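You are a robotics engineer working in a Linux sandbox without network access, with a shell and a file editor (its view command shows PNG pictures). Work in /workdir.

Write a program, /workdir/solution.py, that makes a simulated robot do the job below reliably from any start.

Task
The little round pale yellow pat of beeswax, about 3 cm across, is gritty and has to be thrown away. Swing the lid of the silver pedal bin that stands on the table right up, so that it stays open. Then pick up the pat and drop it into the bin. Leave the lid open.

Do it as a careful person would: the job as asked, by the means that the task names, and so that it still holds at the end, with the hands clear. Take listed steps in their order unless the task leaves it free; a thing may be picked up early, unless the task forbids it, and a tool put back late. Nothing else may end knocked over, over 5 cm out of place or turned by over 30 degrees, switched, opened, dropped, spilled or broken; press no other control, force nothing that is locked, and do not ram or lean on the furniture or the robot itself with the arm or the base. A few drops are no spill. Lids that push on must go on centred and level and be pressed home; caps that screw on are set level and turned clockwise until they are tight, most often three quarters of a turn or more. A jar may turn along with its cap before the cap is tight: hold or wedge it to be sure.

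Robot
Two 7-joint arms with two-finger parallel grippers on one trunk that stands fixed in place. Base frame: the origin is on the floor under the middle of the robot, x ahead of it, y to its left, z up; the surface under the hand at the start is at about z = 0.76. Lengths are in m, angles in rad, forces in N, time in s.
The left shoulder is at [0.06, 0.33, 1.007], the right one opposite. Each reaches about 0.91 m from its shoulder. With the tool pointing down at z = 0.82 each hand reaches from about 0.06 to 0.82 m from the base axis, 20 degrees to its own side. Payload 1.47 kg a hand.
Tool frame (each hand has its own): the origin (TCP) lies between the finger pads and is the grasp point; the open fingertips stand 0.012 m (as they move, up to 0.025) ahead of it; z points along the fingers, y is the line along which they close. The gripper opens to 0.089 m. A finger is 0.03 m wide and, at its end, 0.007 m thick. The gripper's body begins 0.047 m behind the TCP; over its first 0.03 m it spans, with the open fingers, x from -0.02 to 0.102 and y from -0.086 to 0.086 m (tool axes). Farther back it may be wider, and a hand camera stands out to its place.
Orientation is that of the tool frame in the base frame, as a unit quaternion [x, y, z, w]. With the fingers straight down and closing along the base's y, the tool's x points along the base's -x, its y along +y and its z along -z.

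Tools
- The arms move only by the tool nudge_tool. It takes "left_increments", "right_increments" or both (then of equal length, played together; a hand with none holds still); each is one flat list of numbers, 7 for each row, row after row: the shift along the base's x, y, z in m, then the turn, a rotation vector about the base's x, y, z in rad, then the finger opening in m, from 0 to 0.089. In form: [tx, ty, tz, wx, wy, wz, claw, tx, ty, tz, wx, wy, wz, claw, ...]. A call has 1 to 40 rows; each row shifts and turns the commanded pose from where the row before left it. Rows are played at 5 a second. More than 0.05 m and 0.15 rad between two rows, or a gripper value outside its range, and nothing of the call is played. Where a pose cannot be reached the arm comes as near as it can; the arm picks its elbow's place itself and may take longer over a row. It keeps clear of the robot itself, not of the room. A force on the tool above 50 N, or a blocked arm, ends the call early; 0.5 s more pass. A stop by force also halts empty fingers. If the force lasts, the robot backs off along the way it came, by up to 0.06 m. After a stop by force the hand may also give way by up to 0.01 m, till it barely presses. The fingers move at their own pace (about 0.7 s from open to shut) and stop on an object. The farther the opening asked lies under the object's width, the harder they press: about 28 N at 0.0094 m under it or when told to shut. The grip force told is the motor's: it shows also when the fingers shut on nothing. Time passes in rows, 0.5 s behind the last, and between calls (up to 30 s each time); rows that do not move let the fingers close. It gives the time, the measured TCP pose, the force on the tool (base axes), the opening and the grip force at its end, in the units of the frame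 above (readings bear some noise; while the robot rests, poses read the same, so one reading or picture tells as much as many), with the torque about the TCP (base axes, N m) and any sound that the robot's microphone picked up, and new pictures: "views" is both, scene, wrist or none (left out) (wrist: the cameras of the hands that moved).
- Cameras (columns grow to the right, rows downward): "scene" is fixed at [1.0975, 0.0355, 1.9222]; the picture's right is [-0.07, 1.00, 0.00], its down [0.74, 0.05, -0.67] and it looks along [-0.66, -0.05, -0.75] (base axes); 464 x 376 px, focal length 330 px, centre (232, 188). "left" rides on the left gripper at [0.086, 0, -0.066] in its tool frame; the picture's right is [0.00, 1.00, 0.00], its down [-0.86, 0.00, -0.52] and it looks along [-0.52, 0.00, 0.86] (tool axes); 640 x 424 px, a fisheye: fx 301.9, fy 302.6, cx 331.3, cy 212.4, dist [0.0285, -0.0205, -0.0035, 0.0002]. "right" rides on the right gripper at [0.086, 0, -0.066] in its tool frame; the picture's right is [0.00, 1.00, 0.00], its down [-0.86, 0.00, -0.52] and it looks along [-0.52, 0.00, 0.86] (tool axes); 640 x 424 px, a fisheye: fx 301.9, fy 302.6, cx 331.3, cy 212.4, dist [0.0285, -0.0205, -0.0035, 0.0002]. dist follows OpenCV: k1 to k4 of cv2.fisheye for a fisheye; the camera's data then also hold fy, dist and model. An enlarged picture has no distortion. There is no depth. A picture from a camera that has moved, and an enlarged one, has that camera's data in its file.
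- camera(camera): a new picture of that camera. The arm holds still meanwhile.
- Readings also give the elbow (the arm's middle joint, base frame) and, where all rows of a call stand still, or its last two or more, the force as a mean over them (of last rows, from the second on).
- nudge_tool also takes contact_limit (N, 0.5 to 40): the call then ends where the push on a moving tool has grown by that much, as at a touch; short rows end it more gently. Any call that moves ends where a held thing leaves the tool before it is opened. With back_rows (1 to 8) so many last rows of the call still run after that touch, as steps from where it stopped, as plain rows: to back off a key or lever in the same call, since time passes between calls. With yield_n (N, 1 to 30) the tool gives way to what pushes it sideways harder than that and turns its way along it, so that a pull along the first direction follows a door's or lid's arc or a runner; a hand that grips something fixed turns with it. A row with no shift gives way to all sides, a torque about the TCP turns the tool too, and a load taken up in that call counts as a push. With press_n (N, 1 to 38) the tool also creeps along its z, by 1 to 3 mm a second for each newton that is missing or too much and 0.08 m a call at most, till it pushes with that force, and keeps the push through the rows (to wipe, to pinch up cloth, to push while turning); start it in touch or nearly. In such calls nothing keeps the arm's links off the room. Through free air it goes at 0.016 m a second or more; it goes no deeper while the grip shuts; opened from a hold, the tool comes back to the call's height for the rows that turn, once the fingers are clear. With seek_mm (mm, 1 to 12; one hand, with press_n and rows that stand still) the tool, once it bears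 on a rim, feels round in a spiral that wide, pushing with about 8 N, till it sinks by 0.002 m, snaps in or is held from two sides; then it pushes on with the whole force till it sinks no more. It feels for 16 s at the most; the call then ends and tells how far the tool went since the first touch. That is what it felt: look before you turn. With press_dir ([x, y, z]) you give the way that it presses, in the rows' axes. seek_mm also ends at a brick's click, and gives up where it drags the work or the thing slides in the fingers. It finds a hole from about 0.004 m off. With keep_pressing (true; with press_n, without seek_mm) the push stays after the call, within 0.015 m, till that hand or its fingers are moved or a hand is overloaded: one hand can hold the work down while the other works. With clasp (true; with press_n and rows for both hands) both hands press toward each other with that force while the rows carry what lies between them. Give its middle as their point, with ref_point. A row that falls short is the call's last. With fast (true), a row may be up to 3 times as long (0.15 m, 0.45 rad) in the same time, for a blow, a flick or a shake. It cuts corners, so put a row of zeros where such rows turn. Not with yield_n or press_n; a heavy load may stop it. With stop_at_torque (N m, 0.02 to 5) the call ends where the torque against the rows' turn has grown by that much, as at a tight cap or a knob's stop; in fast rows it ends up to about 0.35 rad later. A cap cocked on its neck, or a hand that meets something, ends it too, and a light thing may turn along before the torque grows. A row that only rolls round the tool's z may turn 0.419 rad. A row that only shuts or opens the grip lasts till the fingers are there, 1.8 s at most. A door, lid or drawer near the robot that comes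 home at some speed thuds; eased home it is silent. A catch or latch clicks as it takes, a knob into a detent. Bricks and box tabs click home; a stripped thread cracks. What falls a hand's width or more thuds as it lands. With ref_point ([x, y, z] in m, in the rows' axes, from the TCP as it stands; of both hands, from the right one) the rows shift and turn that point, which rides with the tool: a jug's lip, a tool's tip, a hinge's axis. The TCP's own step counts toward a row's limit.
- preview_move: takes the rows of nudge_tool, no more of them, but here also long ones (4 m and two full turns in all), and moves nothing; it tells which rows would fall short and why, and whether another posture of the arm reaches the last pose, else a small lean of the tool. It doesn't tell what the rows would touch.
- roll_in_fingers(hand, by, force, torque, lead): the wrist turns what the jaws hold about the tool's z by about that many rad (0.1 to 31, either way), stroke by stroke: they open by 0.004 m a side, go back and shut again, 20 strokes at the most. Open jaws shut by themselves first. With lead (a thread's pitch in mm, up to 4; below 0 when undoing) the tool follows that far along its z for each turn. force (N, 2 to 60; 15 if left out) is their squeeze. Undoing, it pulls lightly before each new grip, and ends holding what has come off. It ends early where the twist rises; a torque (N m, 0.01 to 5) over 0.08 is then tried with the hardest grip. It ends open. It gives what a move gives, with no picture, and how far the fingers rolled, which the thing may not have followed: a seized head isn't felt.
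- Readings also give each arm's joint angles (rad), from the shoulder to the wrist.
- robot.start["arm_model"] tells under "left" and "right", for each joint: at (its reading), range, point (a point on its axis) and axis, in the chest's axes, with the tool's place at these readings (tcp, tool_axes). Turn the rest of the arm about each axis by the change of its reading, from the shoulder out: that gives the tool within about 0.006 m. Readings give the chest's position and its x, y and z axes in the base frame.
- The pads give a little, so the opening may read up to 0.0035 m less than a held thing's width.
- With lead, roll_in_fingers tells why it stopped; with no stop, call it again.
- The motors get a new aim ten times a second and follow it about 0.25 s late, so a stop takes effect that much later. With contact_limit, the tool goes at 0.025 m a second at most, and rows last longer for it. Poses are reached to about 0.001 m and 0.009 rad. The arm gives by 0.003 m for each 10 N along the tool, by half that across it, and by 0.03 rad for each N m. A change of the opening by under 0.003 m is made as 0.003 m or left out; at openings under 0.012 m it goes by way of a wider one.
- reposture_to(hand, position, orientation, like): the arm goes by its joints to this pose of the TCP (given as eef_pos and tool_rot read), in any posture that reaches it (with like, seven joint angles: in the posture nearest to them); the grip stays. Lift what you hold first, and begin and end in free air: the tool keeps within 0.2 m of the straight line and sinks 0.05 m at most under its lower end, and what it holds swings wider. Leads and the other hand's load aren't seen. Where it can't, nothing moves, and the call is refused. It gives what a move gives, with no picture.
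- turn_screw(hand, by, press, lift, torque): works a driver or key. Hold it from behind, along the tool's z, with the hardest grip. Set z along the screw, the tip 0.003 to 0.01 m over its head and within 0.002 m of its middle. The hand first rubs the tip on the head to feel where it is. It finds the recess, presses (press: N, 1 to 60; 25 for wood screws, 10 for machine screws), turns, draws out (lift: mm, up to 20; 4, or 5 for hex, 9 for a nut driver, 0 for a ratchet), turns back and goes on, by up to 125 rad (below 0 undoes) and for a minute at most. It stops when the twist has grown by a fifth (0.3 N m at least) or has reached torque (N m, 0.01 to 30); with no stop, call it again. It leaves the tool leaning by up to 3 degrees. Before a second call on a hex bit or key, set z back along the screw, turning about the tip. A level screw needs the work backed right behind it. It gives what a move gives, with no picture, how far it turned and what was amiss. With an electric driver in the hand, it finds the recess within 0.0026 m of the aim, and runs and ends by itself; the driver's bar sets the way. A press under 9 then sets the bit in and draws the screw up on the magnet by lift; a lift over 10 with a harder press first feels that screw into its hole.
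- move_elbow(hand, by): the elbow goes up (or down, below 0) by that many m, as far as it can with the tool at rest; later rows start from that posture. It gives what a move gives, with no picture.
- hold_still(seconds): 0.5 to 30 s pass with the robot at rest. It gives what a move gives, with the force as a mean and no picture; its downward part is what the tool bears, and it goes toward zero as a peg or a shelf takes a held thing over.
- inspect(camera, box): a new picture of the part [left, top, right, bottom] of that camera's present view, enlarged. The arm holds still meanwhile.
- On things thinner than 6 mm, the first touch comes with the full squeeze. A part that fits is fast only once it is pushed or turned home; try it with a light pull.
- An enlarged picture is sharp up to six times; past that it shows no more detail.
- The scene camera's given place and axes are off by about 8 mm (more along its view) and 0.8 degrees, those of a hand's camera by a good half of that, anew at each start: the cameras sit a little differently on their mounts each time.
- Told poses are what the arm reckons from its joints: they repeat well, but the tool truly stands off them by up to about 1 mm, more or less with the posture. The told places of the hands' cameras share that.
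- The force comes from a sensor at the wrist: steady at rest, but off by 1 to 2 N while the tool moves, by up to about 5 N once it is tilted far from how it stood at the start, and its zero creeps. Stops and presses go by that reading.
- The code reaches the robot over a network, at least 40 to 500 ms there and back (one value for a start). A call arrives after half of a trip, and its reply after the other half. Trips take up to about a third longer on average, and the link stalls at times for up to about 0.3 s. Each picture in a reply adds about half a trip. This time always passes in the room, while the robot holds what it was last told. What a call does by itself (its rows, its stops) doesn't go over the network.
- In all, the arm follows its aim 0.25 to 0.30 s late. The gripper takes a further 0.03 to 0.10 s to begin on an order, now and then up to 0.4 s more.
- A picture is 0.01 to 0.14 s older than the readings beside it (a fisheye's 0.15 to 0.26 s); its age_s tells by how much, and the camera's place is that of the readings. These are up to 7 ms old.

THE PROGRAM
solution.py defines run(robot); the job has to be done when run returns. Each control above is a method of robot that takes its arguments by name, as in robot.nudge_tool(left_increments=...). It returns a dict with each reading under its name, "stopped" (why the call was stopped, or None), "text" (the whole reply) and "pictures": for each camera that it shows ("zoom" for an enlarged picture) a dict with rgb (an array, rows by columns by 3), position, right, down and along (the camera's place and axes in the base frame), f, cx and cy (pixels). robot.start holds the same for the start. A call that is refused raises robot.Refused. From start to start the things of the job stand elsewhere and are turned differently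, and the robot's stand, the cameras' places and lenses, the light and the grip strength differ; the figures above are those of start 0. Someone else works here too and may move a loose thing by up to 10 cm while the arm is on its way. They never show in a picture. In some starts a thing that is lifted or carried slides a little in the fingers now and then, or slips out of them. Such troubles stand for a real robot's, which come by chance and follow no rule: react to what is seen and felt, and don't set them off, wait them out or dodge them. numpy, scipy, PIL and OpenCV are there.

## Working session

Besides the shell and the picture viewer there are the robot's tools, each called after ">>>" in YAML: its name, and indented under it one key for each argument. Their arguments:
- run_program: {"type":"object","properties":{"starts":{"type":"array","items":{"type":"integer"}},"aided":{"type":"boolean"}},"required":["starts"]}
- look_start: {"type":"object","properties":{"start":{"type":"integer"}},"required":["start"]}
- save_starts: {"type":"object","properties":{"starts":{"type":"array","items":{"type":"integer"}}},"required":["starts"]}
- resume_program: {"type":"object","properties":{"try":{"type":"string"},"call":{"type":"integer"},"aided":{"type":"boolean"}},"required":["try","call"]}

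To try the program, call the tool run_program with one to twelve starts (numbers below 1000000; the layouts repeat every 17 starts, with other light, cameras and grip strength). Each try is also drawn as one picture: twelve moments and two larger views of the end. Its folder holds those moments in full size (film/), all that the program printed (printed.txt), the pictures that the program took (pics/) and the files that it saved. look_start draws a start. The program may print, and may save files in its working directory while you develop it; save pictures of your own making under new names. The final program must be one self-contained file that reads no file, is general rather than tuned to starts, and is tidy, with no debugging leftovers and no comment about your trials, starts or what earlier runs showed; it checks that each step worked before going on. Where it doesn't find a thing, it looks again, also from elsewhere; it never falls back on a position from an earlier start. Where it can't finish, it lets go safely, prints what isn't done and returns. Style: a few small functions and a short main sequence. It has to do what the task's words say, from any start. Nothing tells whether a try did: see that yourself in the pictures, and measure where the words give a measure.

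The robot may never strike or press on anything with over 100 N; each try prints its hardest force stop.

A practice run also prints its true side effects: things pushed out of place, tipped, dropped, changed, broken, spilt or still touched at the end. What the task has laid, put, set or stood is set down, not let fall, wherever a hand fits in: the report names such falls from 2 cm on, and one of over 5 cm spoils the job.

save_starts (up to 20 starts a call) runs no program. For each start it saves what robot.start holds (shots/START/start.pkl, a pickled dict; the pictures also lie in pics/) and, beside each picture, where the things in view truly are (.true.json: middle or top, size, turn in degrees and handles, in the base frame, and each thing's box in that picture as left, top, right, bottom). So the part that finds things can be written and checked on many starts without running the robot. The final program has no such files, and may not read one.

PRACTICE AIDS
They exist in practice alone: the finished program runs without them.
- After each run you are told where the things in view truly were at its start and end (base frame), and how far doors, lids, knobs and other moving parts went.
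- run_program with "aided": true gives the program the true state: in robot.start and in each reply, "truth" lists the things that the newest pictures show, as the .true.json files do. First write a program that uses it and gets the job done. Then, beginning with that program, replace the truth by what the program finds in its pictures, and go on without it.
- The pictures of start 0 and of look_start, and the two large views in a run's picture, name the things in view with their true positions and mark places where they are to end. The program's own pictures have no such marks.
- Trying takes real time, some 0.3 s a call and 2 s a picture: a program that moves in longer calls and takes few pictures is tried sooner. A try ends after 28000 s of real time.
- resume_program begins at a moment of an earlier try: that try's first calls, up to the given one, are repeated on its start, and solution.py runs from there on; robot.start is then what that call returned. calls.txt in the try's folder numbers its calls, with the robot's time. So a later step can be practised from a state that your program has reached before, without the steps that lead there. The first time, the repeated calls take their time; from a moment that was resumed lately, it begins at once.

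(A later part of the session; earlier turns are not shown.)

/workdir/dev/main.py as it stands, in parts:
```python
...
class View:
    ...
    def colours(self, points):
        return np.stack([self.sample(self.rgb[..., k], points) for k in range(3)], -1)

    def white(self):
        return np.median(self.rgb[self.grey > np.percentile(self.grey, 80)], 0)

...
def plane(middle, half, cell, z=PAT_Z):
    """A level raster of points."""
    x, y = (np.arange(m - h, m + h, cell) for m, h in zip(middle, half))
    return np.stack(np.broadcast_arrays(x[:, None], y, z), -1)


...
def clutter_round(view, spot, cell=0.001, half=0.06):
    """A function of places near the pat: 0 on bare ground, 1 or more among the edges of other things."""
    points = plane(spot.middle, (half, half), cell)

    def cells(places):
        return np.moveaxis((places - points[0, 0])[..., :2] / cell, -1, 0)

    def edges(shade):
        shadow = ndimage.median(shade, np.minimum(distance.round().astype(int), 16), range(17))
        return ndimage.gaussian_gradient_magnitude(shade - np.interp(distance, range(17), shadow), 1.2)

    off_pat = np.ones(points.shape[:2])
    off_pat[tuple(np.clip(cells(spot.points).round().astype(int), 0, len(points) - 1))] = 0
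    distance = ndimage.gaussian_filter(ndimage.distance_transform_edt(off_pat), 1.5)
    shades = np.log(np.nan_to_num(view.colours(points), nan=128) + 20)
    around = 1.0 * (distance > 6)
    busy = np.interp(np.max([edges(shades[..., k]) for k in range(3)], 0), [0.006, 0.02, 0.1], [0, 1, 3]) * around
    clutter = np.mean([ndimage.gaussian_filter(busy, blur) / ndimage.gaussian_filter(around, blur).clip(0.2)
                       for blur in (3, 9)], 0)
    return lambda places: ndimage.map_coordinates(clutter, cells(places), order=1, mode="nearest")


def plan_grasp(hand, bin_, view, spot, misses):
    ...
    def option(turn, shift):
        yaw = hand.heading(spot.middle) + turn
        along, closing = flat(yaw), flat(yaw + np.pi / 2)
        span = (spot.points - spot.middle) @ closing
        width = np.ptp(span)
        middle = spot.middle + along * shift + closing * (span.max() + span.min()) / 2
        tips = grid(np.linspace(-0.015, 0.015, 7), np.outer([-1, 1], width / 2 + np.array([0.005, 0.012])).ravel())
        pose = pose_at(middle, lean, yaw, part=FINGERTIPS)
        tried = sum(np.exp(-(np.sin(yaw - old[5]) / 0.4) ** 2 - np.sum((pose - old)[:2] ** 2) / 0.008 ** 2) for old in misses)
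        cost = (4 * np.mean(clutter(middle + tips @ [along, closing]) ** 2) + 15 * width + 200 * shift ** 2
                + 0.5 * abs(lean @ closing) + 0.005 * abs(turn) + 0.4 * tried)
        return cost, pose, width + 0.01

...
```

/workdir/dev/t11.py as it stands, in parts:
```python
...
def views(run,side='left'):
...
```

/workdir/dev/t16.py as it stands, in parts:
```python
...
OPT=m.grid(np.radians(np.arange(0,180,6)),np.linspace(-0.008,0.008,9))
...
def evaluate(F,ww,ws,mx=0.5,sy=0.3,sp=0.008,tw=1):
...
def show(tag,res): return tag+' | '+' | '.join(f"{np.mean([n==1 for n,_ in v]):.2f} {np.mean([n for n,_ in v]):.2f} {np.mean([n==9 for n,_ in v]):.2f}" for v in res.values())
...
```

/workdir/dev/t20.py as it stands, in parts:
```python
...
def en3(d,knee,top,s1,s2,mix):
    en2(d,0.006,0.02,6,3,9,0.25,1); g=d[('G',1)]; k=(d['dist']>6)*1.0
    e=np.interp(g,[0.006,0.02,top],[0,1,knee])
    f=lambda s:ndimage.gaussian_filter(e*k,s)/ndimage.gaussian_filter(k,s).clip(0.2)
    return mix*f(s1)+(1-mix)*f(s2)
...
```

```bash
cd /workdir && export MALLOC_MMAP_THRESHOLD_=1000000000 MALLOC_TRIM_THRESHOLD_=1000000000 OMP_NUM_THREADS=1 && sed -i 's/LEAN1/1.15/; s/LEAN2/1.0/' dev/main.py && python - <<'EOF'
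s=open('dev/t20.py').read()
s=s[:s.index('R=[]\n')]+'''
R=[]
for a in [(3,0.1,3,9,0.5),(3,0.2,4,9,0.5)]:
    F=[ndimage.map_coordinates(en3(d,*a),d['cells'],order=1,mode='nearest') for d in D]
    for ww,fl in itertools.product([15,25,40],[0,0.1,0.2,0.3]):
        G=[np.maximum(f-fl,0)**2*2 for f in F]
        res=evaluate(G,ww,200,0,tw=0.4,sy=0.4); sc=sum(np.mean([n for n,_ in v])*k for v,k in zip(res.values(),(3,1,1,1,1)))
        I=[(b.mean(1)*2+ww*d['w']+200*OPT[:,1]**2).argmin() for d,b in zip(D,G)]
        R.append((sc,show(f'{a} {ww} {fl}',res)+str([(int(np.degrees(OPT[i,0])),int(round(OPT[i,1]*1000)),int(d['w'][i]*1000)) for d,i in zip(D,I) if d['name']=='real'])+' %.1f'%np.mean([d['r'][i] for d,i in zip(D,I) if d['name']=='corner'])))
R.sort()
for r in R: print(round(r[0],2),r[1])
'''
open('dev/t22.py','w').write(s)
EOF
python dev/t22.py
```

```text
8.25 (3, 0.2, 4, 9, 0.5) 15 0 | 1.00 1.00 0.00 | 0.83 1.30 0.00 | 0.74 1.41 0.00 | 0.89 1.53 0.04 | 1.00 1.00 0.00[(90, 2, 20), (29, -8, 21), (12, -8, 20)] 1.3
8.29 (3, 0.1, 3, 9, 0.5) 15 0.1 | 1.00 1.00 0.00 | 0.83 1.30 0.00 | 0.76 1.41 0.00 | 0.89 1.57 0.06 | 1.00 1.00 0.00[(108, 0, 19), (48, -2, 23), (12, -8, 20)] 1.3
8.39 (3, 0.1, 3, 9, 0.5) 15 0 | 1.00 1.00 0.00 | 0.83 1.35 0.00 | 0.79 1.47 0.00 | 0.89 1.57 0.06 | 1.00 1.00 0.00[(12, 2, 25), (54, -2, 24), (12, -8, 20)] 1.3
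8.47 (3, 0.1, 3, 9, 0.5) 25 0.1 | 1.00 1.00 0.00 | 0.70 1.48 0.00 | 0.79 1.44 0.00 | 0.89 1.55 0.06 | 1.00 1.00 0.00[(102, 0, 19), (24, -8, 20), (12, -8, 20)] 1.3
8.48 (3, 0.2, 4, 9, 0.5) 15 0.1 | 1.00 1.00 0.00 | 0.78 1.43 0.00 | 0.74 1.56 0.00 | 0.91 1.49 0.04 | 1.00 1.00 0.00[(102, 0, 19), (24, -8, 20), (12, -8, 20)] 1.3
8.49 (3, 0.1, 3, 9, 0.5) 25 0 | 1.00 1.00 0.00 | 0.78 1.43 0.00 | 0.76 1.50 0.00 | 0.89 1.55 0.06 | 1.00 1.00 0.00[(90, 2, 20), (29, -8, 21), (12, -8, 20)] 1.3
8.55 (3, 0.2, 4, 9, 0.5) 25 0 | 1.00 1.00 0.00 | 0.74 1.61 0.00 | 0.74 1.47 0.00 | 0.91 1.47 0.04 | 1.00 1.00 0.00[(102, 0, 19), (24, -8, 20), (12, -8, 20)] 1.3
8.68 (3, 0.1, 3, 9, 0.5) 40 0 | 1.00 1.00 0.00 | 0.65 1.65 0.00 | 0.76 1.50 0.00 | 0.91 1.53 0.06 | 1.00 1.00 0.00[(102, 0, 19), (24, -8, 20), (12, -8, 20)] 1.3
8.69 (3, 0.2, 4, 9, 0.5) 25 0.1 | 1.00 1.00 0.00 | 0.61 1.74 0.00 | 0.76 1.50 0.00 | 0.94 1.45 0.04 | 1.00 1.00 0.00[(102, 0, 19), (12, 0, 19), (12, -8, 20)] 1.3
8.7 (3, 0.2, 4, 9, 0.5) 40 0 | 1.00 1.00 0.00 | 0.61 1.78 0.00 | 0.76 1.47 0.00 | 0.94 1.45 0.04 | 1.00 1.00 0.00[(102, 0, 19), (18, -8, 19), (6, -8, 19)] 1.3
8.75 (3, 0.1, 3, 9, 0.5) 40 0.1 | 1.00 1.00 0.00 | 0.61 1.70 0.00 | 0.76 1.50 0.00 | 0.89 1.55 0.06 | 1.00 1.00 0.00[(102, 0, 19), (24, -8, 20), (12, -8, 20)] 1.3
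8.83 (3, 0.2, 4, 9, 0.5) 40 0.1 | 1.00 1.00 0.00 | 0.57 1.91 0.00 | 0.76 1.47 0.00 | 0.94 1.45 0.04 | 1.00 1.00 0.00[(102, 0, 19), (12, 0, 19), (6, -8, 19)] 1.3
9.66 (3, 0.1, 3, 9, 0.5) 15 0.2 | 0.83 1.33 0.00 | 0.70 1.65 0.00 | 0.79 1.41 0.00 | 0.87 1.60 0.06 | 1.00 1.00 0.00[(102, 0, 19), (12, 0, 19), (12, -8, 20)] 1.5
9.93 (3, 0.1, 3, 9, 0.5) 25 0.2 | 0.83 1.42 0.00 | 0.57 1.61 0.00 | 0.76 1.50 0.00 | 0.87 1.57 0.06 | 1.00 1.00 0.00[(102, 0, 19), (12, 0, 19), (12, -8, 20)] 1.6
10.29 (3, 0.2, 4, 9, 0.5) 15 0.2 | 0.83 1.50 0.00 | 0.61 1.74 0.00 | 0.74 1.56 0.00 | 0.91 1.49 0.04 | 1.00 1.00 0.00[(102, 0, 19), (12, 0, 19), (12, -8, 20)] 1.7
10.5 (3, 0.1, 3, 9, 0.5) 40 0.2 | 0.83 1.50 0.00 | 0.52 1.91 0.00 | 0.79 1.53 0.00 | 0.89 1.55 0.06 | 1.00 1.00 0.00[(102, 0, 19), (12, 0, 19), (12, -8, 20)] 1.7
10.86 (3, 0.2, 4, 9, 0.5) 25 0.2 | 0.79 1.71 0.00 | 0.52 1.87 0.00 | 0.76 1.44 0.00 | 0.94 1.43 0.04 | 1.00 1.00 0.00[(102, 0, 19), (12, 0, 19), (12, -8, 20)] 1.8
10.86 (3, 0.2, 4, 9, 0.5) 40 0.2 | 0.79 1.58 0.00 | 0.52 2.09 0.00 | 0.76 1.56 0.00 | 0.89 1.47 0.04 | 1.00 1.00 0.00[(102, 0, 19), (12, 0, 19), (12, -8, 20)] 2.0
11.04 (3, 0.1, 3, 9, 0.5) 15 0.3 | 0.71 1.67 0.00 | 0.57 1.96 0.00 | 0.79 1.47 0.00 | 0.87 1.62 0.06 | 1.00 1.00 0.00[(102, 0, 19), (12, 0, 19), (12, -8, 20)] 2.1
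11.76 (3, 0.1, 3, 9, 0.5) 25 0.3 | 0.71 1.96 0.00 | 0.52 1.83 0.00 | 0.79 1.53 0.00 | 0.89 1.53 0.04 | 1.00 1.00 0.00[(102, 0, 19), (12, 0, 19), (12, -8, 20)] 2.1
11.83 (3, 0.1, 3, 9, 0.5) 40 0.3 | 0.71 1.88 0.00 | 0.48 2.17 0.00 | 0.79 1.41 0.00 | 0.85 1.62 0.04 | 1.00 1.00 0.00[(102, 0, 19), (12, 0, 19), (12, -8, 20)] 2.2
11.95 (3, 0.2, 4, 9, 0.5) 25 0.3 | 0.67 2.12 0.00 | 0.57 1.78 0.00 | 0.79 1.32 0.00 | 0.89 1.47 0.04 | 1.00 1.00 0.00[(102, 0, 19), (12, 0, 19), (12, -8, 20)] 2.2
12.12 (3, 0.2, 4, 9, 0.5) 40 0.3 | 0.67 1.79 0.00 | 0.26 2.83 0.00 | 0.76 1.38 0.00 | 0.87 1.53 0.04 | 1.00 1.00 0.00[(102, 0, 19), (12, 0, 19), (12, -8, 20)] 2.4
12.46 (3, 0.2, 4, 9, 0.5) 15 0.3 | 0.67 2.21 0.00 | 0.57 1.83 0.00 | 0.76 1.56 0.00 | 0.91 1.45 0.04 | 1.00 1.00 0.00[(102, 0, 19), (12, 0, 19), (12, -8, 20)] 2.2
```

```bash
cd /workdir && sed -i 's/\[0.006, 0.02, 0.1\], \[0, 1, 3\]/[0.006, 0.02, 0.2], [0, 1, 3]/; s/for blur in (3, 9)\]/for blur in (4, 9)]/; s/+ 15 \* width +/+ 20 * width +/' dev/main.py && cat dev/main.py dev/logger.py > solution.py && python -c "import ast;ast.parse(open('solution.py').read())" && grep -n "20 \* width\|(4, 9)\|0.02, 0.2" solution.py
```

```text
413:        self.misfit = np.linalg.norm((self.traits - [0.33, 0.04, -0.1, -0.15, 0.35]) / [0.08, 0.02, 0.25, 0.35, 0.4])
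508:    busy = np.interp(np.max([edges(shades[..., k]) for k in range(3)], 0), [0.006, 0.02, 0.2], [0, 1, 3]) * around
510:                       for blur in (4, 9)], 0)
527:        cost = (4 * np.mean(clutter(middle + tips @ [along, closing]) ** 2) + 20 * width + 200 * shift ** 2
```

>>> run_program:
  starts: [1,11,12,2]
  aided: true

```text
start 1: the program ran to its end; ended at 151 s after 77 calls; force stops 0; side effects: none; picture: runs/010_start1/film.png
truly, at the start (base frame, m): bin lid middle [0.501, -0.1, 1.123], turned to -0.0 degrees (shut 0.0, open 94.0); pat of beeswax middle [0.769, 0.173, 0.769], turned -125.0 degrees; bin middle [0.502, -0.1, 0.932], turned -74.0 degrees
truly, at the end (base frame, m): bin lid middle [0.645, -0.06, 1.234], turned to 94.0 degrees (shut 0.0, open 94.0); bin middle [0.502, -0.101, 0.932], turned -74.0 degrees
truly, parts that move: bin lid turns from 0 (shut) to 94 (open) degrees: -0 at the start, -0 to 94 on the way, 94 at the end; bin pedal turns from 0 (shut) to 6 (open) degrees: -0 at the start, -0 to -0 on the way, -0 at the end; head of the work lamp turns from -30 (shut) to 20 (open) degrees: 0 at the start, 0 to 0 on the way, 0 at the end; right eye shield of the buffer turns from 0 (shut) to 95 (open) degrees: -0 at the start, -0 to -0 on the way, -0 at the end; switch of the buffer turns from -12 (shut) to 12 (open) degrees: -12 at the start, -12 to -12 on the way, -12 at the end; wheels of the buffer turns from 0 (shut) to 360 (open) degrees: 0 at the start, 0 to 0 on the way, 0 at the end; left eye shield of the buffer turns from 0 (shut) to 95 (open) degrees: -0 at the start, -0 to -0 on the way, -0 at the end
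), ([0.2882, 0.2729], [0.18, 0.12, -0.38, 0.57, 0.22], 4.9)]
   # way [[0.48, 0.33, 1.06], [0.54, 0.39, 1.06], [0.6, 0.46, 1.06]] 0.183
56 118.7 l 9 [0.602, 0.4582, 1.0611] [0.4, -0.3, 0.0] 0.0888 [-1.38, -0.24, 1.08, 2.09, 0.4, 0.64, -0.29] 
57 119.8 l 2 [0.6021, 0.4584, 1.0605] [-0.3, 0.8, -0.3] 0.0888 [-1.38, -0.24, 1.08, 2.1, 0.4, 0.64, -0.29] 
   # spots [([0.3894, 0.1772], [0.19, 0.14, -0.49, 0.07, 1.61], 6.2)]
   # way [[0.49, 0.46, 1.12], [0.37, 0.47, 1.19], [0.26, 0.47, 1.25]] 0.321
60 124.7 l 12 [0.2598, 0.4701, 1.2507] [-0.4, 0.0, 0.1] 0.0888 [-1.32, -0.63, 0.33, 1.69, 0.22, 2.04, -0.35] 
   # way [[0.36, -0.46, 1.19], [0.46, -0.45, 1.12], [0.56, -0.44, 1.06]] 0.129
61 127.8 r 12 [0.555, -0.441, 1.0599] [1.4, 1.3, 2.2] 0.0888 [-0.47, -0.29, 0.23, 2.28, 0.13, 0.59, -0.09] 
62 128.9 r 2 [0.555, -0.4411, 1.0595] [1.9, 1.1, 1.7] 0.0888 [-0.47, -0.29, 0.23, 2.28, 0.13, 0.59, -0.09] 
   # spots [([0.4212, -0.8073], [0.18, 0.13, -0.12, -0.26, 0.64], 4.7), ([0.6758, -0.678], [0.18, 0.13, -0.22, 0.17, 0.69], 4.9)]
   # way [[0.6, -0.43, 1.06], [0.64, -0.41, 1.06], [0.68, -0.4, 1.06]] 0.118
65 133.2 r 9 [0.6753, -0.4006, 1.0604] [1.6, 1.1, 1.7] 0.0888 [-0.36, 0.1, 0.26, 1.87, -0.04, 0.62, -0.87] 
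66 134.3 r 2 [0.6749, -0.4006, 1.0604] [1.6, 0.9, 1.7] 0.0888 [-0.36, 0.1, 0.26, 1.88, -0.04, 0.62, -0.87] 
   # spots [([0.5027, -0.5653], [0.18, 0.13, -0.14, 0.17, 0.26], 5.0), ([0.7382, -0.5983], [0.18, 0.13, -0.24, 0.36, 0.77], 5.0)]
   # way [[0.59, -0.42, 1.06], [0.51, -0.44, 1.06], [0.43, -0.46, 1.06]] 0.114
69 139.0 r 12 [0.4248, -0.461, 1.06] [1.9, 1.1, 1.7] 0.0888 [-0.56, -0.74, 0.18, 2.6, 0.22, 0.74, -0.17] 
70 140.2 r 2 [0.4255, -0.4609, 1.0604] [1.9, 1.2, 1.5] 0.0888 [-0.56, -0.74, 0.18, 2.59, 0.22, 0.74, -0.17] 
   # spots [([0.2516, -0.4968], [0.18, 0.1, 0.1, -0.55, 0.85], 4.1), ([0.4064, -0.1302], [0.18, 0.12, -0.55, -0.29, 0.27], 4.6)]
   # way [[0.49, -0.52, 1.06], [0.55, -0.59, 1.06], [0.61, -0.65, 1.06]] 0.161
73 144.6 r 9 [0.6049, -0.6508, 1.0603] [1.8, 0.9, 1.8] 0.0888 [-0.71, 0.14, 0.18, 1.82, -0.04, 0.63, 0.02] 
74 145.7 r 2 [0.6049, -0.6508, 1.0603] [1.8, 0.9, 2.0] 0.0888 [-0.71, 0.14, 0.18, 1.82, -0.04, 0.63, 0.02] 
   # spots [([0.677, -0.6649], [0.18, 0.14, -0.18, -0.37, 0.59], 5.6), ([0.4918, -0.6824], [0.17, 0.12, -0.16, -1.29, 0.5], 5.6)]
   # way [[0.49, -0.59, 1.12], [0.37, -0.53, 1.19], [0.26, -0.47, 1.25]] 0.269
77 151.1 r 15 [0.2608, -0.4691, 1.249] [0.6, -0.6, -0.4] 0.0888 [-0.78, -0.57, 0.09, 1.7, 0.05, 2.0, -0.08] 
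Not done

start 11: the program ran to its end; ended at 113 s after 44 calls; force stops 0; side effects: none; picture: runs/010_start11/film.png
truly, at the start (base frame, m): bin lid middle [0.526, -0.096, 1.123], turned to -0.0 degrees (shut 0.0, open 94.0); pat of beeswax middle [0.769, 0.123, 0.769], turned -125.0 degrees; bin middle [0.526, -0.095, 0.932], turned -18.0 degrees
truly, at the end (base frame, m): bin lid middle [0.572, 0.046, 1.234], turned to 94.0 degrees (shut 0.0, open 94.0); pat of beeswax middle [0.453, -0.159, 0.788], turned -108.0 degrees; bin middle [0.526, -0.095, 0.932], turned -18.0 degrees
truly, parts that move: bin lid turns from 0 (shut) to 94 (open) degrees: -0 at the start, -0 to 94 on the way, 94 at the end; bin pedal turns from 0 (shut) to 6 (open) degrees: -0 at the start, -0 to -0 on the way, -0 at the end
.0255, 0.913] 0.0303
   # way [[0.73, 0.13, 0.87], [0.75, 0.13, 0.87], [0.77, 0.13, 0.87]] 0.046
25 73.1 l 12 [0.7708, 0.1274, 0.8735] [-0.1, 0.0, 0.2] 0.0296 [0.2, 1.05, 0.2, 0.74, -0.19, 1.22, 1.25] 
26 75.8 l 4 [0.7719, 0.1286, 0.828] [0.0, 0.1, 0.2] 0.0296 [0.21, 1.18, 0.19, 0.63, -0.18, 1.25, 1.24] 
   # spots [([0.7697, 0.121], [0.31, 0.04, 0.11, 0.02, 0.41], 1.1)]
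29 79.1 l 3 [0.7724, 0.1273, 0.804] [0.0, -0.9, 0.1] 0.0296 [0.22, 1.22, 0.18, 0.62, -0.18, 1.23, 1.25] 
30 81.8 l 12 [0.7727, 0.1276, 0.7919] [-0.1, 0.6, 0.6] 0.0296 [0.21, 1.22, 0.18, 0.66, -0.18, 1.18, 1.24] ["stopped in row 9 (left hand): the force on the tool changed by as much as was asked; the commanded pose now lies on the row's line, as far along as th"]
   # height -0.001
31 83.3 l 2 [0.7726, 0.1276, 0.7919] [0.0, 0.1, 0.4] 0.0207 [0.21, 1.22, 0.18, 0.67, -0.18, 1.18, 1.24] 
   TRUE pat of beeswax ([0.77, 0.122, 0.769], -123.0, 0)
32 85.5 l 7 [0.7705, 0.1283, 0.8723] [0.0, -0.1, -0.6] 0.0207 [0.2, 1.06, 0.18, 0.74, -0.17, 1.23, 1.24] 
   TRUE pat of beeswax ([0.769, 0.123, 0.849], -123.0, 2)
   TRUE pat of beeswax ([0.769, 0.122, 0.849], -123.0, 2)
   # holds 0.0207 0.3769
   # way [[0.7, 0.15, 0.97], [0.63, 0.18, 1.06], [0.57, 0.19, 1.16]] 0.026
   # way [[0.47, 0.23, 1.16], [0.38, 0.04, 1.17], [0.5, -0.11, 1.17]] 0.026
   # way [[0.5, -0.11, 1.18], [0.5, -0.11, 1.18], [0.51, -0.11, 1.18]] 0.042
35 96.6 l 32 [0.4787, -0.0823, 1.173] [0.1, 0.6, -0.1] 0.0207 [-0.45, -0.4, 1.2, 1.98, -0.47, 0.55, 1.05] 
   TRUE pat of beeswax ([0.494, -0.084, 1.155], -180.0, 56)
36 98.9 l 7 [0.5039, -0.1088, 1.1806] [0.3, -0.1, 0.1] 0.0207 [-1.31, -0.35, 1.98, 1.42, -0.02, 1.07, 0.64] 
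   TRUE pat of beeswax ([0.512, -0.11, 1.158], 178.0, 33)
   TRUE pat of beeswax ([0.512, -0.109, 1.158], 178.0, 33)
   # mouth [0.5315, -0.0979, -1.883] 0.7277169
39 101.7 l 3 [0.5112, -0.1145, 1.1461] [0.0, 0.3, 0.9] 0.0207 [-1.31, -0.38, 1.98, 1.5, 0.0, 0.98, 0.64] 
   TRUE pat of beeswax ([0.519, -0.115, 1.124], 177.0, 33)
40 103.5 l 2 [0.511, -0.1146, 1.1457] [0.2, 0.4, 0.1] 0.0884 [-1.31, -0.38, 1.98, 1.5, 0.0, 0.98, 0.64] ['heard: thud']
   TRUE pat of beeswax ([0.453, -0.159, 0.788], -108.0, 180)
41 104.6 l 1 [0.5111, -0.1153, 1.1804] [-0.1, 0.3, 0.1] 0.0884 [-1.38, -0.39, 2.02, 1.37, 0.02, 1.09, 0.62] 
   # in bin 111 0.059276775
   # way [[0.35, 0.03, 1.2], [0.31, 0.25, 1.23], [0.26, 0.47, 1.25]] 0.03
44 112.6 l 21 [0.26, 0.4702, 1.2504] [-0.5, 0.3, -0.3] 0.0884 [-1.63, 1.12, 2.74, 1.56, -0.7, 2.56, 1.31]

start 12: the program ran to its end; ended at 102 s after 44 calls; force stops 0; side effects: none; picture: runs/010_start12/film.png
truly, at the start (base frame, m): bin lid middle [0.471, -0.133, 1.123], turned to -0.0 degrees (shut 0.0, open 94.0); pat of beeswax middle [0.719, 0.223, 0.769], turned -125.0 degrees; bin middle [0.472, -0.132, 0.932], turned -49.0 degrees; bin pedal middle [0.358, -0.23, 0.799], turned to -0.0 degrees (shut 0.0, open 6.0)
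truly, at the end (base frame, m): bin lid middle [0.584, -0.035, 1.234], turned to 94.0 degrees (shut 0.0, open 94.0); pat of beeswax middle [0.443, -0.169, 0.794], turned -144.0 degrees; bin middle [0.472, -0.132, 0.932], turned -49.0 degrees
truly, parts that move: bin lid turns from 0 (shut) to 94 (open) degrees: -0 at the start, -0 to 94 on the way, 94 at the end; bin pedal turns from 0 (shut) to 6 (open) degrees: -0 at the start, -0 to -0 on the way, -0 at the end
rasp [0.7228, 0.2284, 0.793, 0.0, -0.0, -2.1632] 0.0305
   # way [[0.67, 0.23, 0.87], [0.7, 0.23, 0.87], [0.72, 0.23, 0.87]] 0.13
25 67.9 l 21 [0.7216, 0.2294, 0.8738] [-0.2, 0.3, 0.1] 0.0304 [-0.26, 0.93, 0.73, 1.12, -0.59, 1.3, -1.74] 
26 70.3 l 4 [0.7227, 0.2288, 0.8269] [0.1, 0.2, -0.1] 0.0304 [-0.26, 0.98, 0.7, 1.16, -0.61, 1.21, -1.73] 
   # spots [([0.7192, 0.2238], [0.36, 0.05, -0.09, -0.06, 0.31], 0.5)]
29 73.0 l 3 [0.7222, 0.2281, 0.8048] [-0.3, 0.2, 0.2] 0.0304 [-0.27, 1.01, 0.72, 1.2, -0.66, 1.16, -1.7] 
30 75.5 l 12 [0.7227, 0.229, 0.7902] [0.2, 0.1, 0.9] 0.0304 [-0.27, 1.03, 0.71, 1.2, -0.66, 1.13, -1.71] ["stopped in row 10 (left hand): the force on the tool changed by as much as was asked; the commanded pose now lies on the row's line, as far along as t"]
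   # height -0.0028
31 76.8 l 2 [0.7226, 0.2278, 0.7902] [-0.1, -0.2, -0.1] 0.0204 [-0.27, 1.03, 0.71, 1.2, -0.66, 1.13, -1.71] 
   TRUE pat of beeswax ([0.719, 0.222, 0.769], -125.0, 1)
32 78.9 l 7 [0.7221, 0.2288, 0.8737] [-0.3, 0.1, -0.4] 0.0204 [-0.26, 0.94, 0.74, 1.1, -0.59, 1.31, -1.74] 
   TRUE pat of beeswax ([0.719, 0.223, 0.853], -124.0, 0)
   TRUE pat of beeswax ([0.719, 0.224, 0.852], -124.0, 0)
   # holds 0.0204 0.5615
   # way [[0.65, 0.21, 0.97], [0.59, 0.19, 1.06], [0.52, 0.16, 1.16]] 0.063
   # way [[0.46, 0.08, 1.16], [0.42, -0.02, 1.17], [0.44, -0.13, 1.17]] 0.03
   # way [[0.44, -0.13, 1.18], [0.44, -0.14, 1.18], [0.45, -0.14, 1.18]] 0.042
35 88.0 l 32 [0.4173, -0.021, 1.1693] [-0.2, -0.2, 0.1] 0.0204 [-2.31, 0.5, 3.06, 2.45, -0.5, 0.16, 0.49] 
   TRUE pat of beeswax ([0.434, -0.035, 1.165], -41.0, 60)
36 90.6 l 10 [0.4469, -0.1367, 1.1816] [-0.2, -0.1, -0.1] 0.0204 [-1.85, -0.02, 2.76, 1.65, -0.15, 0.89, 0.28] 
   TRUE pat of beeswax ([0.46, -0.148, 1.168], -40.0, 34)
   # mouth [0.4757, -0.1391, -2.4357] 0.66853297
39 93.0 l 3 [0.4492, -0.1431, 1.1459] [-0.5, 0.3, 0.3] 0.0204 [-1.83, -0.04, 2.74, 1.73, -0.16, 0.8, 0.3] 
   TRUE pat of beeswax ([0.463, -0.154, 1.132], -40.0, 34)
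40 94.6 l 2 [0.4491, -0.1432, 1.1458] [-0.3, 0.0, 0.1] 0.0888 [-1.83, -0.04, 2.74, 1.73, -0.16, 0.8, 0.3] ['heard: thud']
   TRUE pat of beeswax ([0.443, -0.169, 0.794], -144.0, 90)
41 95.6 l 1 [0.4497, -0.1437, 1.1791] [0.1, 0.2, -0.1] 0.0888 [-1.81, -0.05, 2.72, 1.62, -0.13, 0.9, 0.27] 
   # in bin 74 0.056126945
   # way [[0.37, 0.06, 1.2], [0.31, 0.27, 1.23], [0.26, 0.47, 1.25]] 0.038
44 102.3 l 21 [0.2602, 0.47, 1.2503] [0.2, -0.3, -0.1] 0.0888 [-2.27, 0.86, 2.62, 1.64, -0.49, 2.24, 0.8]

start 2: the program ran to its end; ended at 103 s after 44 calls; force stops 0; side effects: none; picture: runs/010_start2/film.png
truly, at the start (base frame, m): bin lid middle [0.469, 0.002, 1.123], turned to -0.0 degrees (shut 0.0, open 94.0); pat of beeswax middle [0.669, 0.273, 0.769], turned -125.0 degrees; bin middle [0.469, 0.003, 0.932], turned -11.0 degrees
truly, at the end (base frame, m): bin lid middle [0.497, 0.149, 1.234], turned to 94.0 degrees (shut 0.0, open 94.0); pat of beeswax middle [0.494, 0.032, 0.788], turned -122.0 degrees; bin middle [0.469, 0.003, 0.932], turned -11.0 degrees
truly, parts that move: bin lid turns from 0 (shut) to 94 (open) degrees: -0 at the start, -0 to 94 on the way, 94 at the end; bin pedal turns from 0 (shut) to 6 (open) degrees: -0 at the start, -0 to -0 on the way, -0 at the end; left eye shield of the buffer turns from 0 (shut) to 95 (open) degrees: -0 at the start, -0 to -0 on the way, -0 at the end
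7)]
   # grasp [0.6738, 0.2826, 0.793, 0.0, -0.0, 1.0113] 0.0304
   # way [[0.63, 0.28, 0.87], [0.65, 0.28, 0.87], [0.67, 0.28, 0.87]] 0.053
25 67.9 l 12 [0.6739, 0.2827, 0.8731] [-0.2, 0.3, 0.3] 0.0308 [-0.11, 0.59, 0.24, 1.52, -0.15, 1.05, 1.18] 
26 70.3 l 4 [0.6736, 0.2828, 0.8283] [-0.3, 0.2, 0.7] 0.0308 [-0.1, 0.65, 0.22, 1.56, -0.16, 0.95, 1.19] 
   # spots [([0.6684, 0.2746], [0.37, 0.04, 0.01, 0.03, 0.38], 0.9)]
29 73.0 l 3 [0.6727, 0.2832, 0.8048] [-0.1, 0.3, 0.6] 0.0308 [-0.1, 0.68, 0.22, 1.58, -0.17, 0.9, 1.18] 
30 75.5 l 12 [0.6736, 0.2833, 0.7897] [0.0, 0.1, 0.9] 0.0308 [-0.09, 0.71, 0.21, 1.57, -0.18, 0.89, 1.2] ["stopped in row 9 (left hand): the force on the tool changed by as much as was asked; the commanded pose now lies on the row's line, as far along as th"]
   # height -0.0033
31 76.7 l 2 [0.6737, 0.2832, 0.7899] [0.1, -0.3, 0.9] 0.0204 [-0.09, 0.71, 0.21, 1.57, -0.18, 0.89, 1.19] 
   TRUE pat of beeswax ([0.668, 0.273, 0.769], -125.0, 0)
32 78.7 l 7 [0.6741, 0.2824, 0.8722] [-0.5, 0.3, -0.1] 0.0204 [-0.09, 0.59, 0.22, 1.52, -0.14, 1.05, 1.17] 
   TRUE pat of beeswax ([0.669, 0.273, 0.851], -125.0, 0)
   # holds 0.0204 0.5231
   # way [[0.62, 0.28, 0.97], [0.57, 0.29, 1.06], [0.51, 0.29, 1.16]] 0.027
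   # way [[0.37, 0.31, 1.16], [0.32, 0.12, 1.17], [0.45, -0.01, 1.17]] 0.025
   # way [[0.45, -0.01, 1.18], [0.45, -0.01, 1.18], [0.45, -0.01, 1.18]] 0.042
35 88.4 l 32 [0.318, 0.125, 1.1689] [0.1, 0.2, 0.7] 0.02 [0.1, -1.34, 0.62, 2.66, 0.16, 0.77, 0.51] 
   TRUE pat of beeswax ([0.329, 0.125, 1.145], -177.0, 63)
36 91.4 l 12 [0.4537, -0.0141, 1.1812] [-0.9, 0.2, 0.0] 0.0196 [-0.55, -0.5, 1.11, 1.8, 0.13, 1.07, 0.57] 
   TRUE pat of beeswax ([0.451, -0.015, 1.153], -173.0, 37)
   TRUE pat of beeswax ([0.451, -0.014, 1.152], -173.0, 37)
   # mouth [0.4695, 0.005, -1.7602] 0.6501431
39 93.7 l 3 [0.4517, -0.0141, 1.1454] [-0.6, -0.1, 0.0] 0.0196 [-0.51, -0.53, 1.11, 1.92, 0.15, 0.97, 0.58] 
   TRUE pat of beeswax ([0.449, -0.014, 1.117], -173.0, 37)
40 95.3 l 2 [0.4518, -0.0139, 1.1455] [-0.6, 0.0, 0.2] 0.0888 [-0.51, -0.53, 1.11, 1.92, 0.15, 0.97, 0.58] ['heard: thud']
   TRUE pat of beeswax ([0.494, 0.032, 0.788], -122.0, 180)
41 96.5 l 2 [0.4517, -0.0149, 1.181] [0.6, -0.1, -0.2] 0.0888 [-0.53, -0.51, 1.1, 1.81, 0.13, 1.06, 0.58] 
   # in bin 110 0.05817586
   # way [[0.28, 0.12, 1.2], [0.26, 0.3, 1.23], [0.26, 0.47, 1.25]] 0.03
44 102.9 l 19 [0.2602, 0.4705, 1.2502] [-0.2, 0.5, 0.2] 0.0888 [-0.23, -0.57, -0.19, 1.69, -0.11, 2.02, 0.16]
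```

```bash
cd /workdir && cut -c1-230 runs/010_start1/printed.txt | head -100
```

```text
   TRUE bin lid -0.0
   TRUE pat of beeswax ([0.769, 0.173, 0.769], -125.0, 0)
   TRUE bin ([0.502, -0.1, 0.932], -74.0, 0)
1 4.6 reposture left [0.2598, 0.4703, 1.2502] [-0.62, -0.56, 0.0, 1.7, 0.0, 2.0, -0.01] None
2 8.5 reposture right [0.2599, -0.47, 1.2504] [-0.61, -0.56, -0.0, 1.7, 0.0, 2.0, -0.01] None
   # bin [0.5044, -0.0967, -2.8741] 2.0999038 [(np.float32(0.68), np.float32(0.31)), (np.float32(0.38), np.float32(0.74))]
3 10.2 r 2 [0.2599, -0.4699, 1.2504] [0.1, 0.0, 0.0] 0.0888 [-0.61, -0.56, -0.0, 1.7, 0.0, 2.0, -0.01] 
4 14.5 r 18 [0.2996, -0.1586, 1.1905] [2.5, 0.9, 0.9] 0.0888 [-0.19, -1.49, 0.34, 2.64, 0.82, 1.11, -0.52] 
   # bin [0.5051, -0.1009, -2.8719] 1.1947632 [(np.float32(0.23), np.float32(0.73))]
7 17.7 r 2 [0.2997, -0.159, 1.1906] [2.5, 1.0, 1.1] 0.0 [-0.19, -1.49, 0.33, 2.64, 0.82, 1.11, -0.52] 
8 18.9 r 2 [0.3102, -0.1601, 1.1412] [2.6, 1.1, 0.8] 0.0 [-0.14, -1.56, 0.41, 2.8, 0.89, 1.02, -0.55] 
9 23.2 r 10 [0.3527, -0.1502, 1.0851] [2.5, 1.1, 0.9] 0.0 [-0.13, -1.42, 0.6, 2.89, 1.14, 0.8, -0.67] 
10 36.0 r 32 [0.5059, -0.1062, 1.3192] [3.1, 1.3, 0.6] 0.0 [-0.48, -0.72, 0.63, 2.07, 1.05, 0.65, -0.71] 
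   TRUE bin lid 66.7
11 39.7 r 8 [0.5766, -0.0863, 1.3362] [3.6, 1.2, 1.3] 0.0 [-0.56, -0.47, 0.82, 1.92, 1.12, 0.37, -0.83] 
   TRUE bin lid 85.2
12 44.6 r 25 [0.6119, -0.0768, 1.3346] [2.9, 1.6, 1.7] 0.0 [-0.65, -0.32, 0.96, 1.83, 1.02, 0.28, -0.78] ["stopped in row 21 (right hand): the force on the tool changed by as much as was asked; the commanded pose now lies on the r
   TRUE bin lid 94.0
   TRUE bin ([0.502, -0.101, 0.932], -74.0, 0)
13 46.7 r 7 [0.4854, -0.113, 1.3345] [4.2, 1.2, 1.0] 0.0 [-0.36, -0.78, 0.57, 2.17, 1.2, 0.51, -0.84] 
   # lid 93.5 0.8969077
16 53.4 r 23 [0.2604, -0.4693, 1.2504] [-0.1, 0.3, -0.2] 0.0 [-0.65, -0.56, 0.02, 1.7, 0.02, 2.0, -0.03] 
17 55.1 r 2 [0.2602, -0.4701, 1.2503] [0.0, 0.1, 0.0] 0.0888 [-0.65, -0.56, 0.02, 1.7, 0.01, 2.0, -0.03] 
   # way [[0.36, 0.39, 1.19], [0.46, 0.32, 1.12], [0.56, 0.24, 1.06]] 0.143
18 59.0 l 15 [0.5554, 0.2391, 1.0593] [-0.4, 0.6, 0.6] 0.0888 [-0.32, -0.32, 0.46, 2.28, 0.27, 0.61, -0.2] 
19 60.1 l 2 [0.5555, 0.2394, 1.0597] [-0.3, 0.3, 0.2] 0.0888 [-0.32, -0.32, 0.46, 2.28, 0.27, 0.61, -0.2] 
   # spots [([0.7715, 0.1757], [0.35, 0.04, 0.01, -0.03, 0.22], 0.7), ([0.8392, -0.0182], [0.41, 0.11, -0.57, 0.41, 0.51], 4.4)]
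   # way [[0.61, 0.22, 1.0], [0.66, 0.21, 0.93], [0.71, 0.19, 0.87]] 0.11
22 64.5 l 9 [0.7105, 0.1886, 0.8696] [0.0, 0.7, 0.0] 0.0888 [-0.15, 0.61, 0.44, 1.64, -0.38, 0.67, 0.24] 
   # spots [([0.7705, 0.1749], [0.38, 0.04, 0.04, -0.07, 0.28], 0.9)]
   # grasp [0.7726, 0.1802, 0.793, 0.044, -0.0096, 0.9854] 0.0303
   # way [[0.73, 0.19, 0.87], [0.75, 0.18, 0.87], [0.77, 0.18, 0.87]] 0.093
25 69.2 l 12 [0.7716, 0.1807, 0.8719] [-0.3, 0.6, -0.2] 0.0308 [0.14, 1.04, 0.17, 0.75, -0.16, 1.27, 1.24] 
26 71.8 l 3 [0.7726, 0.1794, 0.8285] [0.2, 0.9, 0.3] 0.0308 [0.16, 1.18, 0.16, 0.61, -0.15, 1.31, 1.24] 
   # spots [([0.7692, 0.1753], [0.37, 0.05, 0.03, 0.03, 0.38], 0.9)]
29 74.8 l 3 [0.771, 0.1817, 0.8053] [0.0, 0.3, 0.2] 0.0308 [0.14, 1.16, 0.16, 0.71, -0.15, 1.23, 1.24] 
30 77.6 l 13 [0.7715, 0.1806, 0.7905] [0.0, 0.8, 0.7] 0.0308 [0.15, 1.17, 0.16, 0.74, -0.15, 1.19, 1.24] ["stopped in row 10 (left hand): the force on the tool changed by as much as was asked; the commanded pose now lies on the ro
   # height -0.0025
31 78.9 l 2 [0.7715, 0.1806, 0.7906] [-0.2, 1.0, 0.6] 0.0208 [0.15, 1.17, 0.15, 0.74, -0.15, 1.19, 1.24] 
   TRUE pat of beeswax ([0.769, 0.174, 0.769], -125.0, 1)
32 81.0 l 7 [0.7711, 0.1803, 0.8721] [-0.1, 0.6, -0.2] 0.0208 [0.15, 1.06, 0.15, 0.71, -0.14, 1.3, 1.24] 
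   TRUE pat of beeswax ([0.769, 0.174, 0.85], -124.0, 1)
   TRUE pat of beeswax ([0.769, 0.174, 0.851], -124.0, 1)
   # holds 0.0208 0.5769
   # way [[0.7, 0.19, 0.97], [0.63, 0.19, 1.06], [0.55, 0.2, 1.16]] 0.093
   # way [[0.53, 0.1, 1.16], [0.5, 0.0, 1.17], [0.47, -0.09, 1.17]] 0.037
   # way [[0.47, -0.09, 1.18], [0.47, -0.09, 1.18], [0.48, -0.1, 1.18]] 0.042
35 89.5 l 32 [0.4807, -0.06, 1.1719] [-0.2, 1.1, 0.1] 0.0208 [-0.5, -0.58, 1.07, 2.12, 1.28, 0.5, -0.91] 
   TRUE pat of beeswax ([0.491, -0.071, 1.154], 135.0, 57)
36 91.6 l 7 [0.4764, -0.0968, 1.1819] [0.0, 0.9, -0.1] 0.0208 [-0.93, -0.55, 1.34, 1.66, 0.78, 1.06, -0.43] 
   TRUE pat of beeswax ([0.481, -0.102, 1.159], 135.0, 33)
   TRUE pat of beeswax ([0.48, -0.103, 1.159], 135.0, 33)
   TRUE pat of beeswax ([0.481, -0.103, 1.159], 135.0, 33)
   # mouth [0.5021, -0.0919, -2.8719] 0.7161801
39 94.2 l 3 [0.4721, -0.0875, 1.146] [0.0, 0.5, 0.0] 0.0208 [-0.85, -0.57, 1.3, 1.79, 0.81, 0.98, -0.46] 
   TRUE pat of beeswax ([0.477, -0.093, 1.123], 136.0, 33)
40 95.7 l 2 [0.472, -0.0876, 1.1456] [-0.1, 0.4, 0.0] 0.0888 [-0.85, -0.57, 1.3, 1.79, 0.81, 0.98, -0.46] ['heard: thud']
   TRUE pat of beeswax ([0.395, -0.075, 0.797], -108.0, 90)
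41 96.8 l 2 [0.4729, -0.0876, 1.1802] [-0.3, 0.3, -0.4] 0.0888 [-0.89, -0.56, 1.29, 1.69, 0.78, 1.07, -0.44] 
   # in bin 0 0.022933342
   # way [[0.49, 0.12, 1.14], [0.51, 0.19, 1.1], [0.55, 0.25, 1.06]] 0.025
44 102.2 l 13 [0.5524, 0.2482, 1.0608] [-0.5, 0.7, -0.1] 0.0888 [-0.96, -0.58, 0.96, 2.25, 0.78, 0.79, -0.55] 
45 103.4 l 2 [0.5521, 0.2482, 1.0606] [-0.3, 1.0, -0.3] 0.0888 [-0.96, -0.58, 0.96, 2.26, 0.78, 0.79, -0.55] 
   # spots [([0.3784, 0.4352], [0.17, 0.1, -0.18, -1.02, 0.35], 4.4), ([0.8391, -0.0201], [0.42, 0.11, -0.58, 0.44, 0.51], 4.6)]
   # way [[0.59, 0.23, 1.06], [0.63, 0.22, 1.06], [0.67, 0.21, 1.06]] 0.063
48 107.7 l 9 [0.6722, 0.2072, 1.0599] [-0.3, 0.2, -0.4] 0.0888 [-1.85, -0.27, 1.95, 1.84, 0.42, 0.67, -1.17] 
49 108.8 l 2 [0.6721, 0.2076, 1.06] [-0.3, 0.5, -0.6] 0.0888 [-1.85, -0.27, 1.95, 1.84, 0.42, 0.67, -1.17] 
   # spots []
   # way [[0.59, 0.23, 1.06], [0.51, 0.25, 1.06], [0.42, 0.27, 1.06]] 0.062
52 113.4 l 9 [0.4217, 0.2676, 1.0594] [-0.2, 0.6, -0.5] 0.0888 [-0.65, -1.03, 0.6, 2.6, 0.82, 1.02, -0.63] 
53 114.5 l 2 [0.4221, 0.2675, 1.0594] [-0.2, 0.3, -0.4] 0.0888 [-0.65, -1.02, 0.6, 2.6, 0.82, 1.02, -0.63] 
   # spots [([0.2838, 0.3067], [0.18, 0.12, -0.4, -0.68, 0.64], 4.8), ([0.2882, 0.2729], [0.18, 0.12, -0.38, 0.57, 0.22], 4.9)]
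   # way [[0.48, 0.33, 1.06], [0.54, 0.39, 1.06], [0.6, 0.46, 1.06]] 0.183
56 118.7 l 9 [0.602, 0.4582, 1.0611] [0.4, -0.3, 0.0] 0.0888 [-1.38, -0.24, 1.08, 2.09, 0.4, 0.64, -0.29] 
57 119.8 l 2 [0.6021, 0.4584, 1.0605] [-0.3, 0.8, -0.3] 0.0888 [-1.38, -0.24, 1.08, 2.1, 0.4, 0.64, -0.29] 
   # spots [([0.3894, 0.1772], [0.19, 0.14, -0.49, 0.07, 1.61], 6.2)]
   # way [[0.49, 0.46, 1.12], [0.37, 0.47, 1.19], [0.26, 0.47, 1.25]] 0.321
60 124.7 l 12 [0.2598, 0.4701, 1.2507] [-0.4, 0.0, 0.1] 0.0888 [-1.32, -0.63, 0.33, 1.69, 0.22, 2.04, -0.35] 
   # way [[0.36, -0.46, 1.19], [0.46, -0.45, 1.12], [0.56, -0.44, 1.06]] 0.129
61 127.8 r 12 [0.555, -0.441, 1.0599] [1.4, 1.3, 2.2] 0.0888 [-0.47, -0.29, 0.23, 2.28, 0.13, 0.59, -0.09] 
62 128.9 r 2 [0.555, -0.4411, 1.0595] [1.9, 1.1, 1.7] 0.0888 [-0.47, -0.29, 0.23, 2.28, 0.13, 0.59, -0.09] 
   # spots [([0.4212, -0.8073], [0.18, 0.13, -0.12, -0.26, 0.64], 4.7), ([0.6758, -0.678], [0.18, 0.13, -0.22, 0.17, 0.69], 4.9)]
   # way [[0.6, -0.43, 1.06], [0.64, -0.41, 1.06], [0.68, -0.4, 1.06]] 0.118
65 133.2 r 9 [0.6753, -0.4006, 1.0604] [1.6, 1.1, 1.7] 0.0888 [-0.36, 0.1, 0.26, 1.87, -0.04, 0.62, -0.87] 
66 134.3 r 2 [0.6749, -0.4006, 1.0604] [1.6, 0.9, 1.7] 0.0888 [-0.36, 0.1, 0.26, 1.88, -0.04, 0.62, -0.87] 
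   # spots [([0.5027, -0.5653], [0.18, 0.13, -0.14, 0.17, 0.26], 5.0), ([0.7382, -0.5983], [0.18, 0.13, -0.24, 0.36, 0.77], 5.0)]
   # way [[0.59, -0.42, 1.06], [0.51, -0.44, 1.06], [0.43, -0.46, 1.06]] 0.114
69 139.0 r 12 [0.4248, -0.461, 1.06] [1.9, 1.1, 1.7] 0.0888 [-0.56, -0.74, 0.18, 2.6, 0.22, 0.74, -0.17] 
70 140.2 r 2 [0.4255, -0.4609, 1.0604] [1.9, 1.2, 1.5] 0.0888 [-0.56, -0.74, 0.18, 2.59, 0.22, 0.74, -0.17] 
   # spots [([0.2516, -0.4968], [0.18, 0.1, 0.1, -0.55, 0.85], 4.1), ([0.4064, -0.1302], [0.18, 0.12, -0.55, -0.29, 0.27], 4.6)]
   # way [[0.49, -0.52, 1.06], [0.55, -0.59, 1.06], [0.61, -0.65, 1.06]] 0.161
73 144.6 r 9 [0.6049, -0.6508, 1.0603] [1.8, 0.9, 1.8] 0.0888 [-0.71, 0.14, 0.18, 1.82, -0.04, 0.63, 0.02] 
74 145.7 r 2 [0.6049, -0.6508, 1.0603] [1.8, 0.9, 2.0] 0.0888 [-0.71, 0.14, 0.18, 1.82, -0.04, 0.63, 0.02] 
   # spots [([0.677, -0.6649], [0.18, 0.14, -0.18, -0.37, 0.59], 5.6), ([0.4918, -0.6824], [0.17, 0.12, -0.16, -1.29, 0.5], 5.6)]
   # way [[0.49, -0.59, 1.12], [0.37, -0.53, 1.19], [0.26, -0.47, 1.25]] 0.269
77 151.1 r 15 [0.2608, -0.4691, 1.249] [0.6, -0.6, -0.4] 0.0888 [-0.78, -0.57, 0.09, 1.7, 0.05, 2.0, -0.08] 
Not done
```

View /workdir/runs/010_start1/film.png

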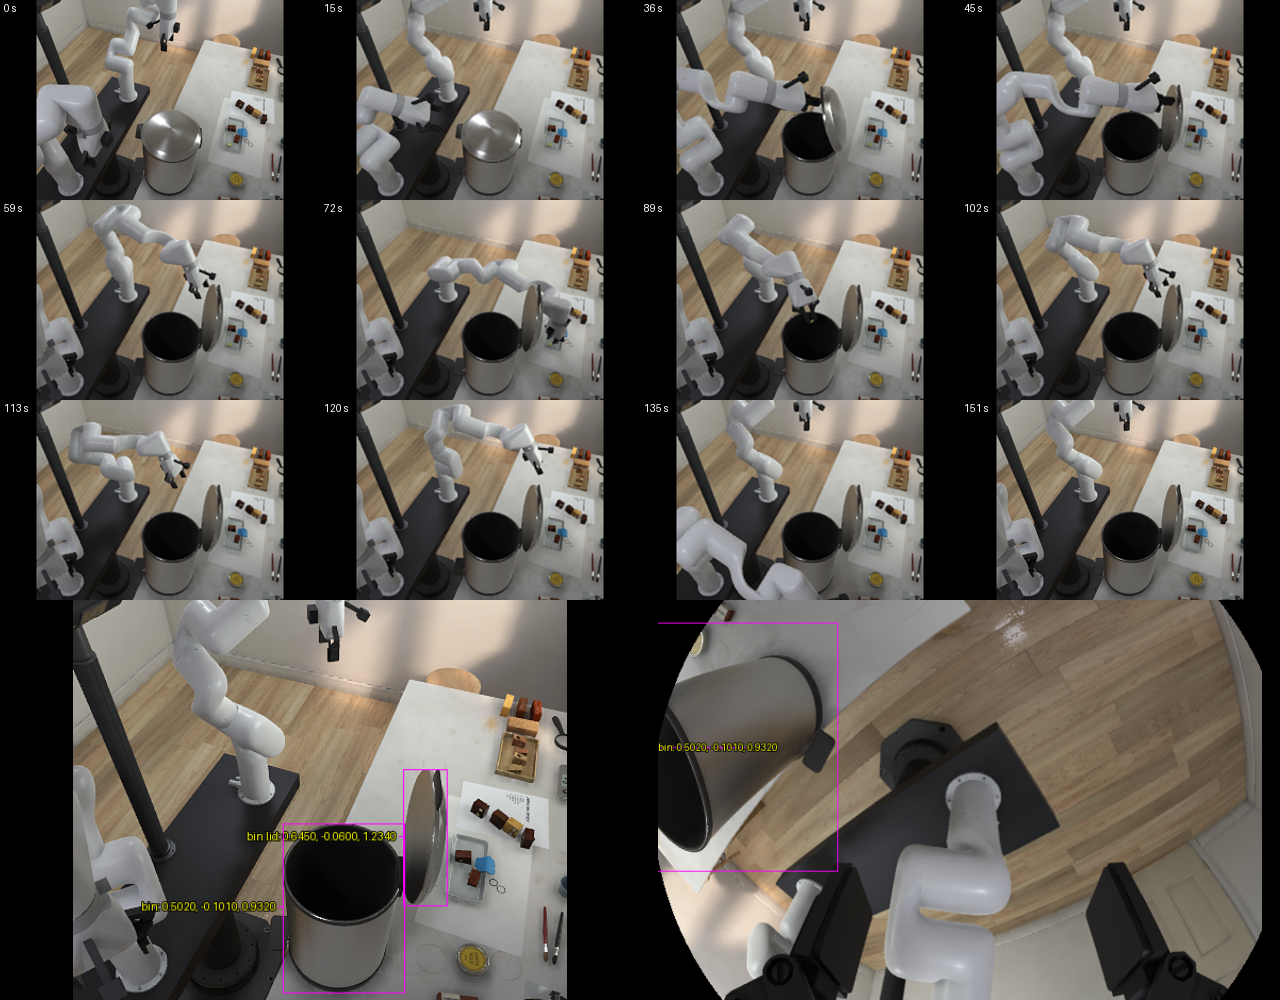

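```bash
cd /workdir && export MALLOC_MMAP_THRESHOLD_=1000000000 MALLOC_TRIM_THRESHOLD_=1000000000 OMP_NUM_THREADS=1 && cat > dev/t23.py <<'EOF'
from t11 import *
ims=[]
for run in sys.argv[1:]:
    V=[x for x in views(run) if x[3]['pat of beeswax'][0][2]<0.82 and np.hypot(*(np.array(x[3]['pat of beeswax'][0])-x[3]['bin'][0])[:2])<0.125 and x[1].position[2]>1.15]
    if not V: continue
    n,v,r,T=V[0]; c=np.array(T['bin'][0])
    P=m.plane(c,(0.14,0.14),0.001,0.79); col=np.nan_to_num(v.colours(P))/v.white()
    print(run,n,(np.array(T['pat of beeswax'][0])-c).round(3),T['pat of beeswax'][2],(v.position-c).round(3),v.white())
    ims.append(np.vstack([cv2.resize(np.clip(v.rgb*2,0,255),(280,185),interpolation=cv2.INTER_AREA),np.clip(col[::-1,::-1][:280,:280]*900,0,255)]))
cols=5; ims+=[ims[0]*0]*(-len(ims)%cols)
Image.fromarray(np.vstack([np.hstack(ims[k:k+cols]) for k in range(0,len(ims),cols)]).astype(np.uint8)).save('pics/a.png')
EOF
python dev/t23.py 010_start1 010_start11 010_start12 010_start2
```

```text
010_start1 43 [-0.107  0.026 -0.135] 90 [-0.002 -0.005  0.351] [132. 128. 126.]
010_start11 43 [-0.073 -0.064 -0.144] 180 [ 0.014 -0.025  0.349] [182. 173. 159.]
010_start12 43 [-0.029 -0.037 -0.138] 90 [ 0.004 -0.037  0.35 ] [168. 165. 160.]
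010_start2 43 [ 0.025  0.029 -0.144] 180 [ 0.012 -0.02   0.347] [153. 153. 152.]
```

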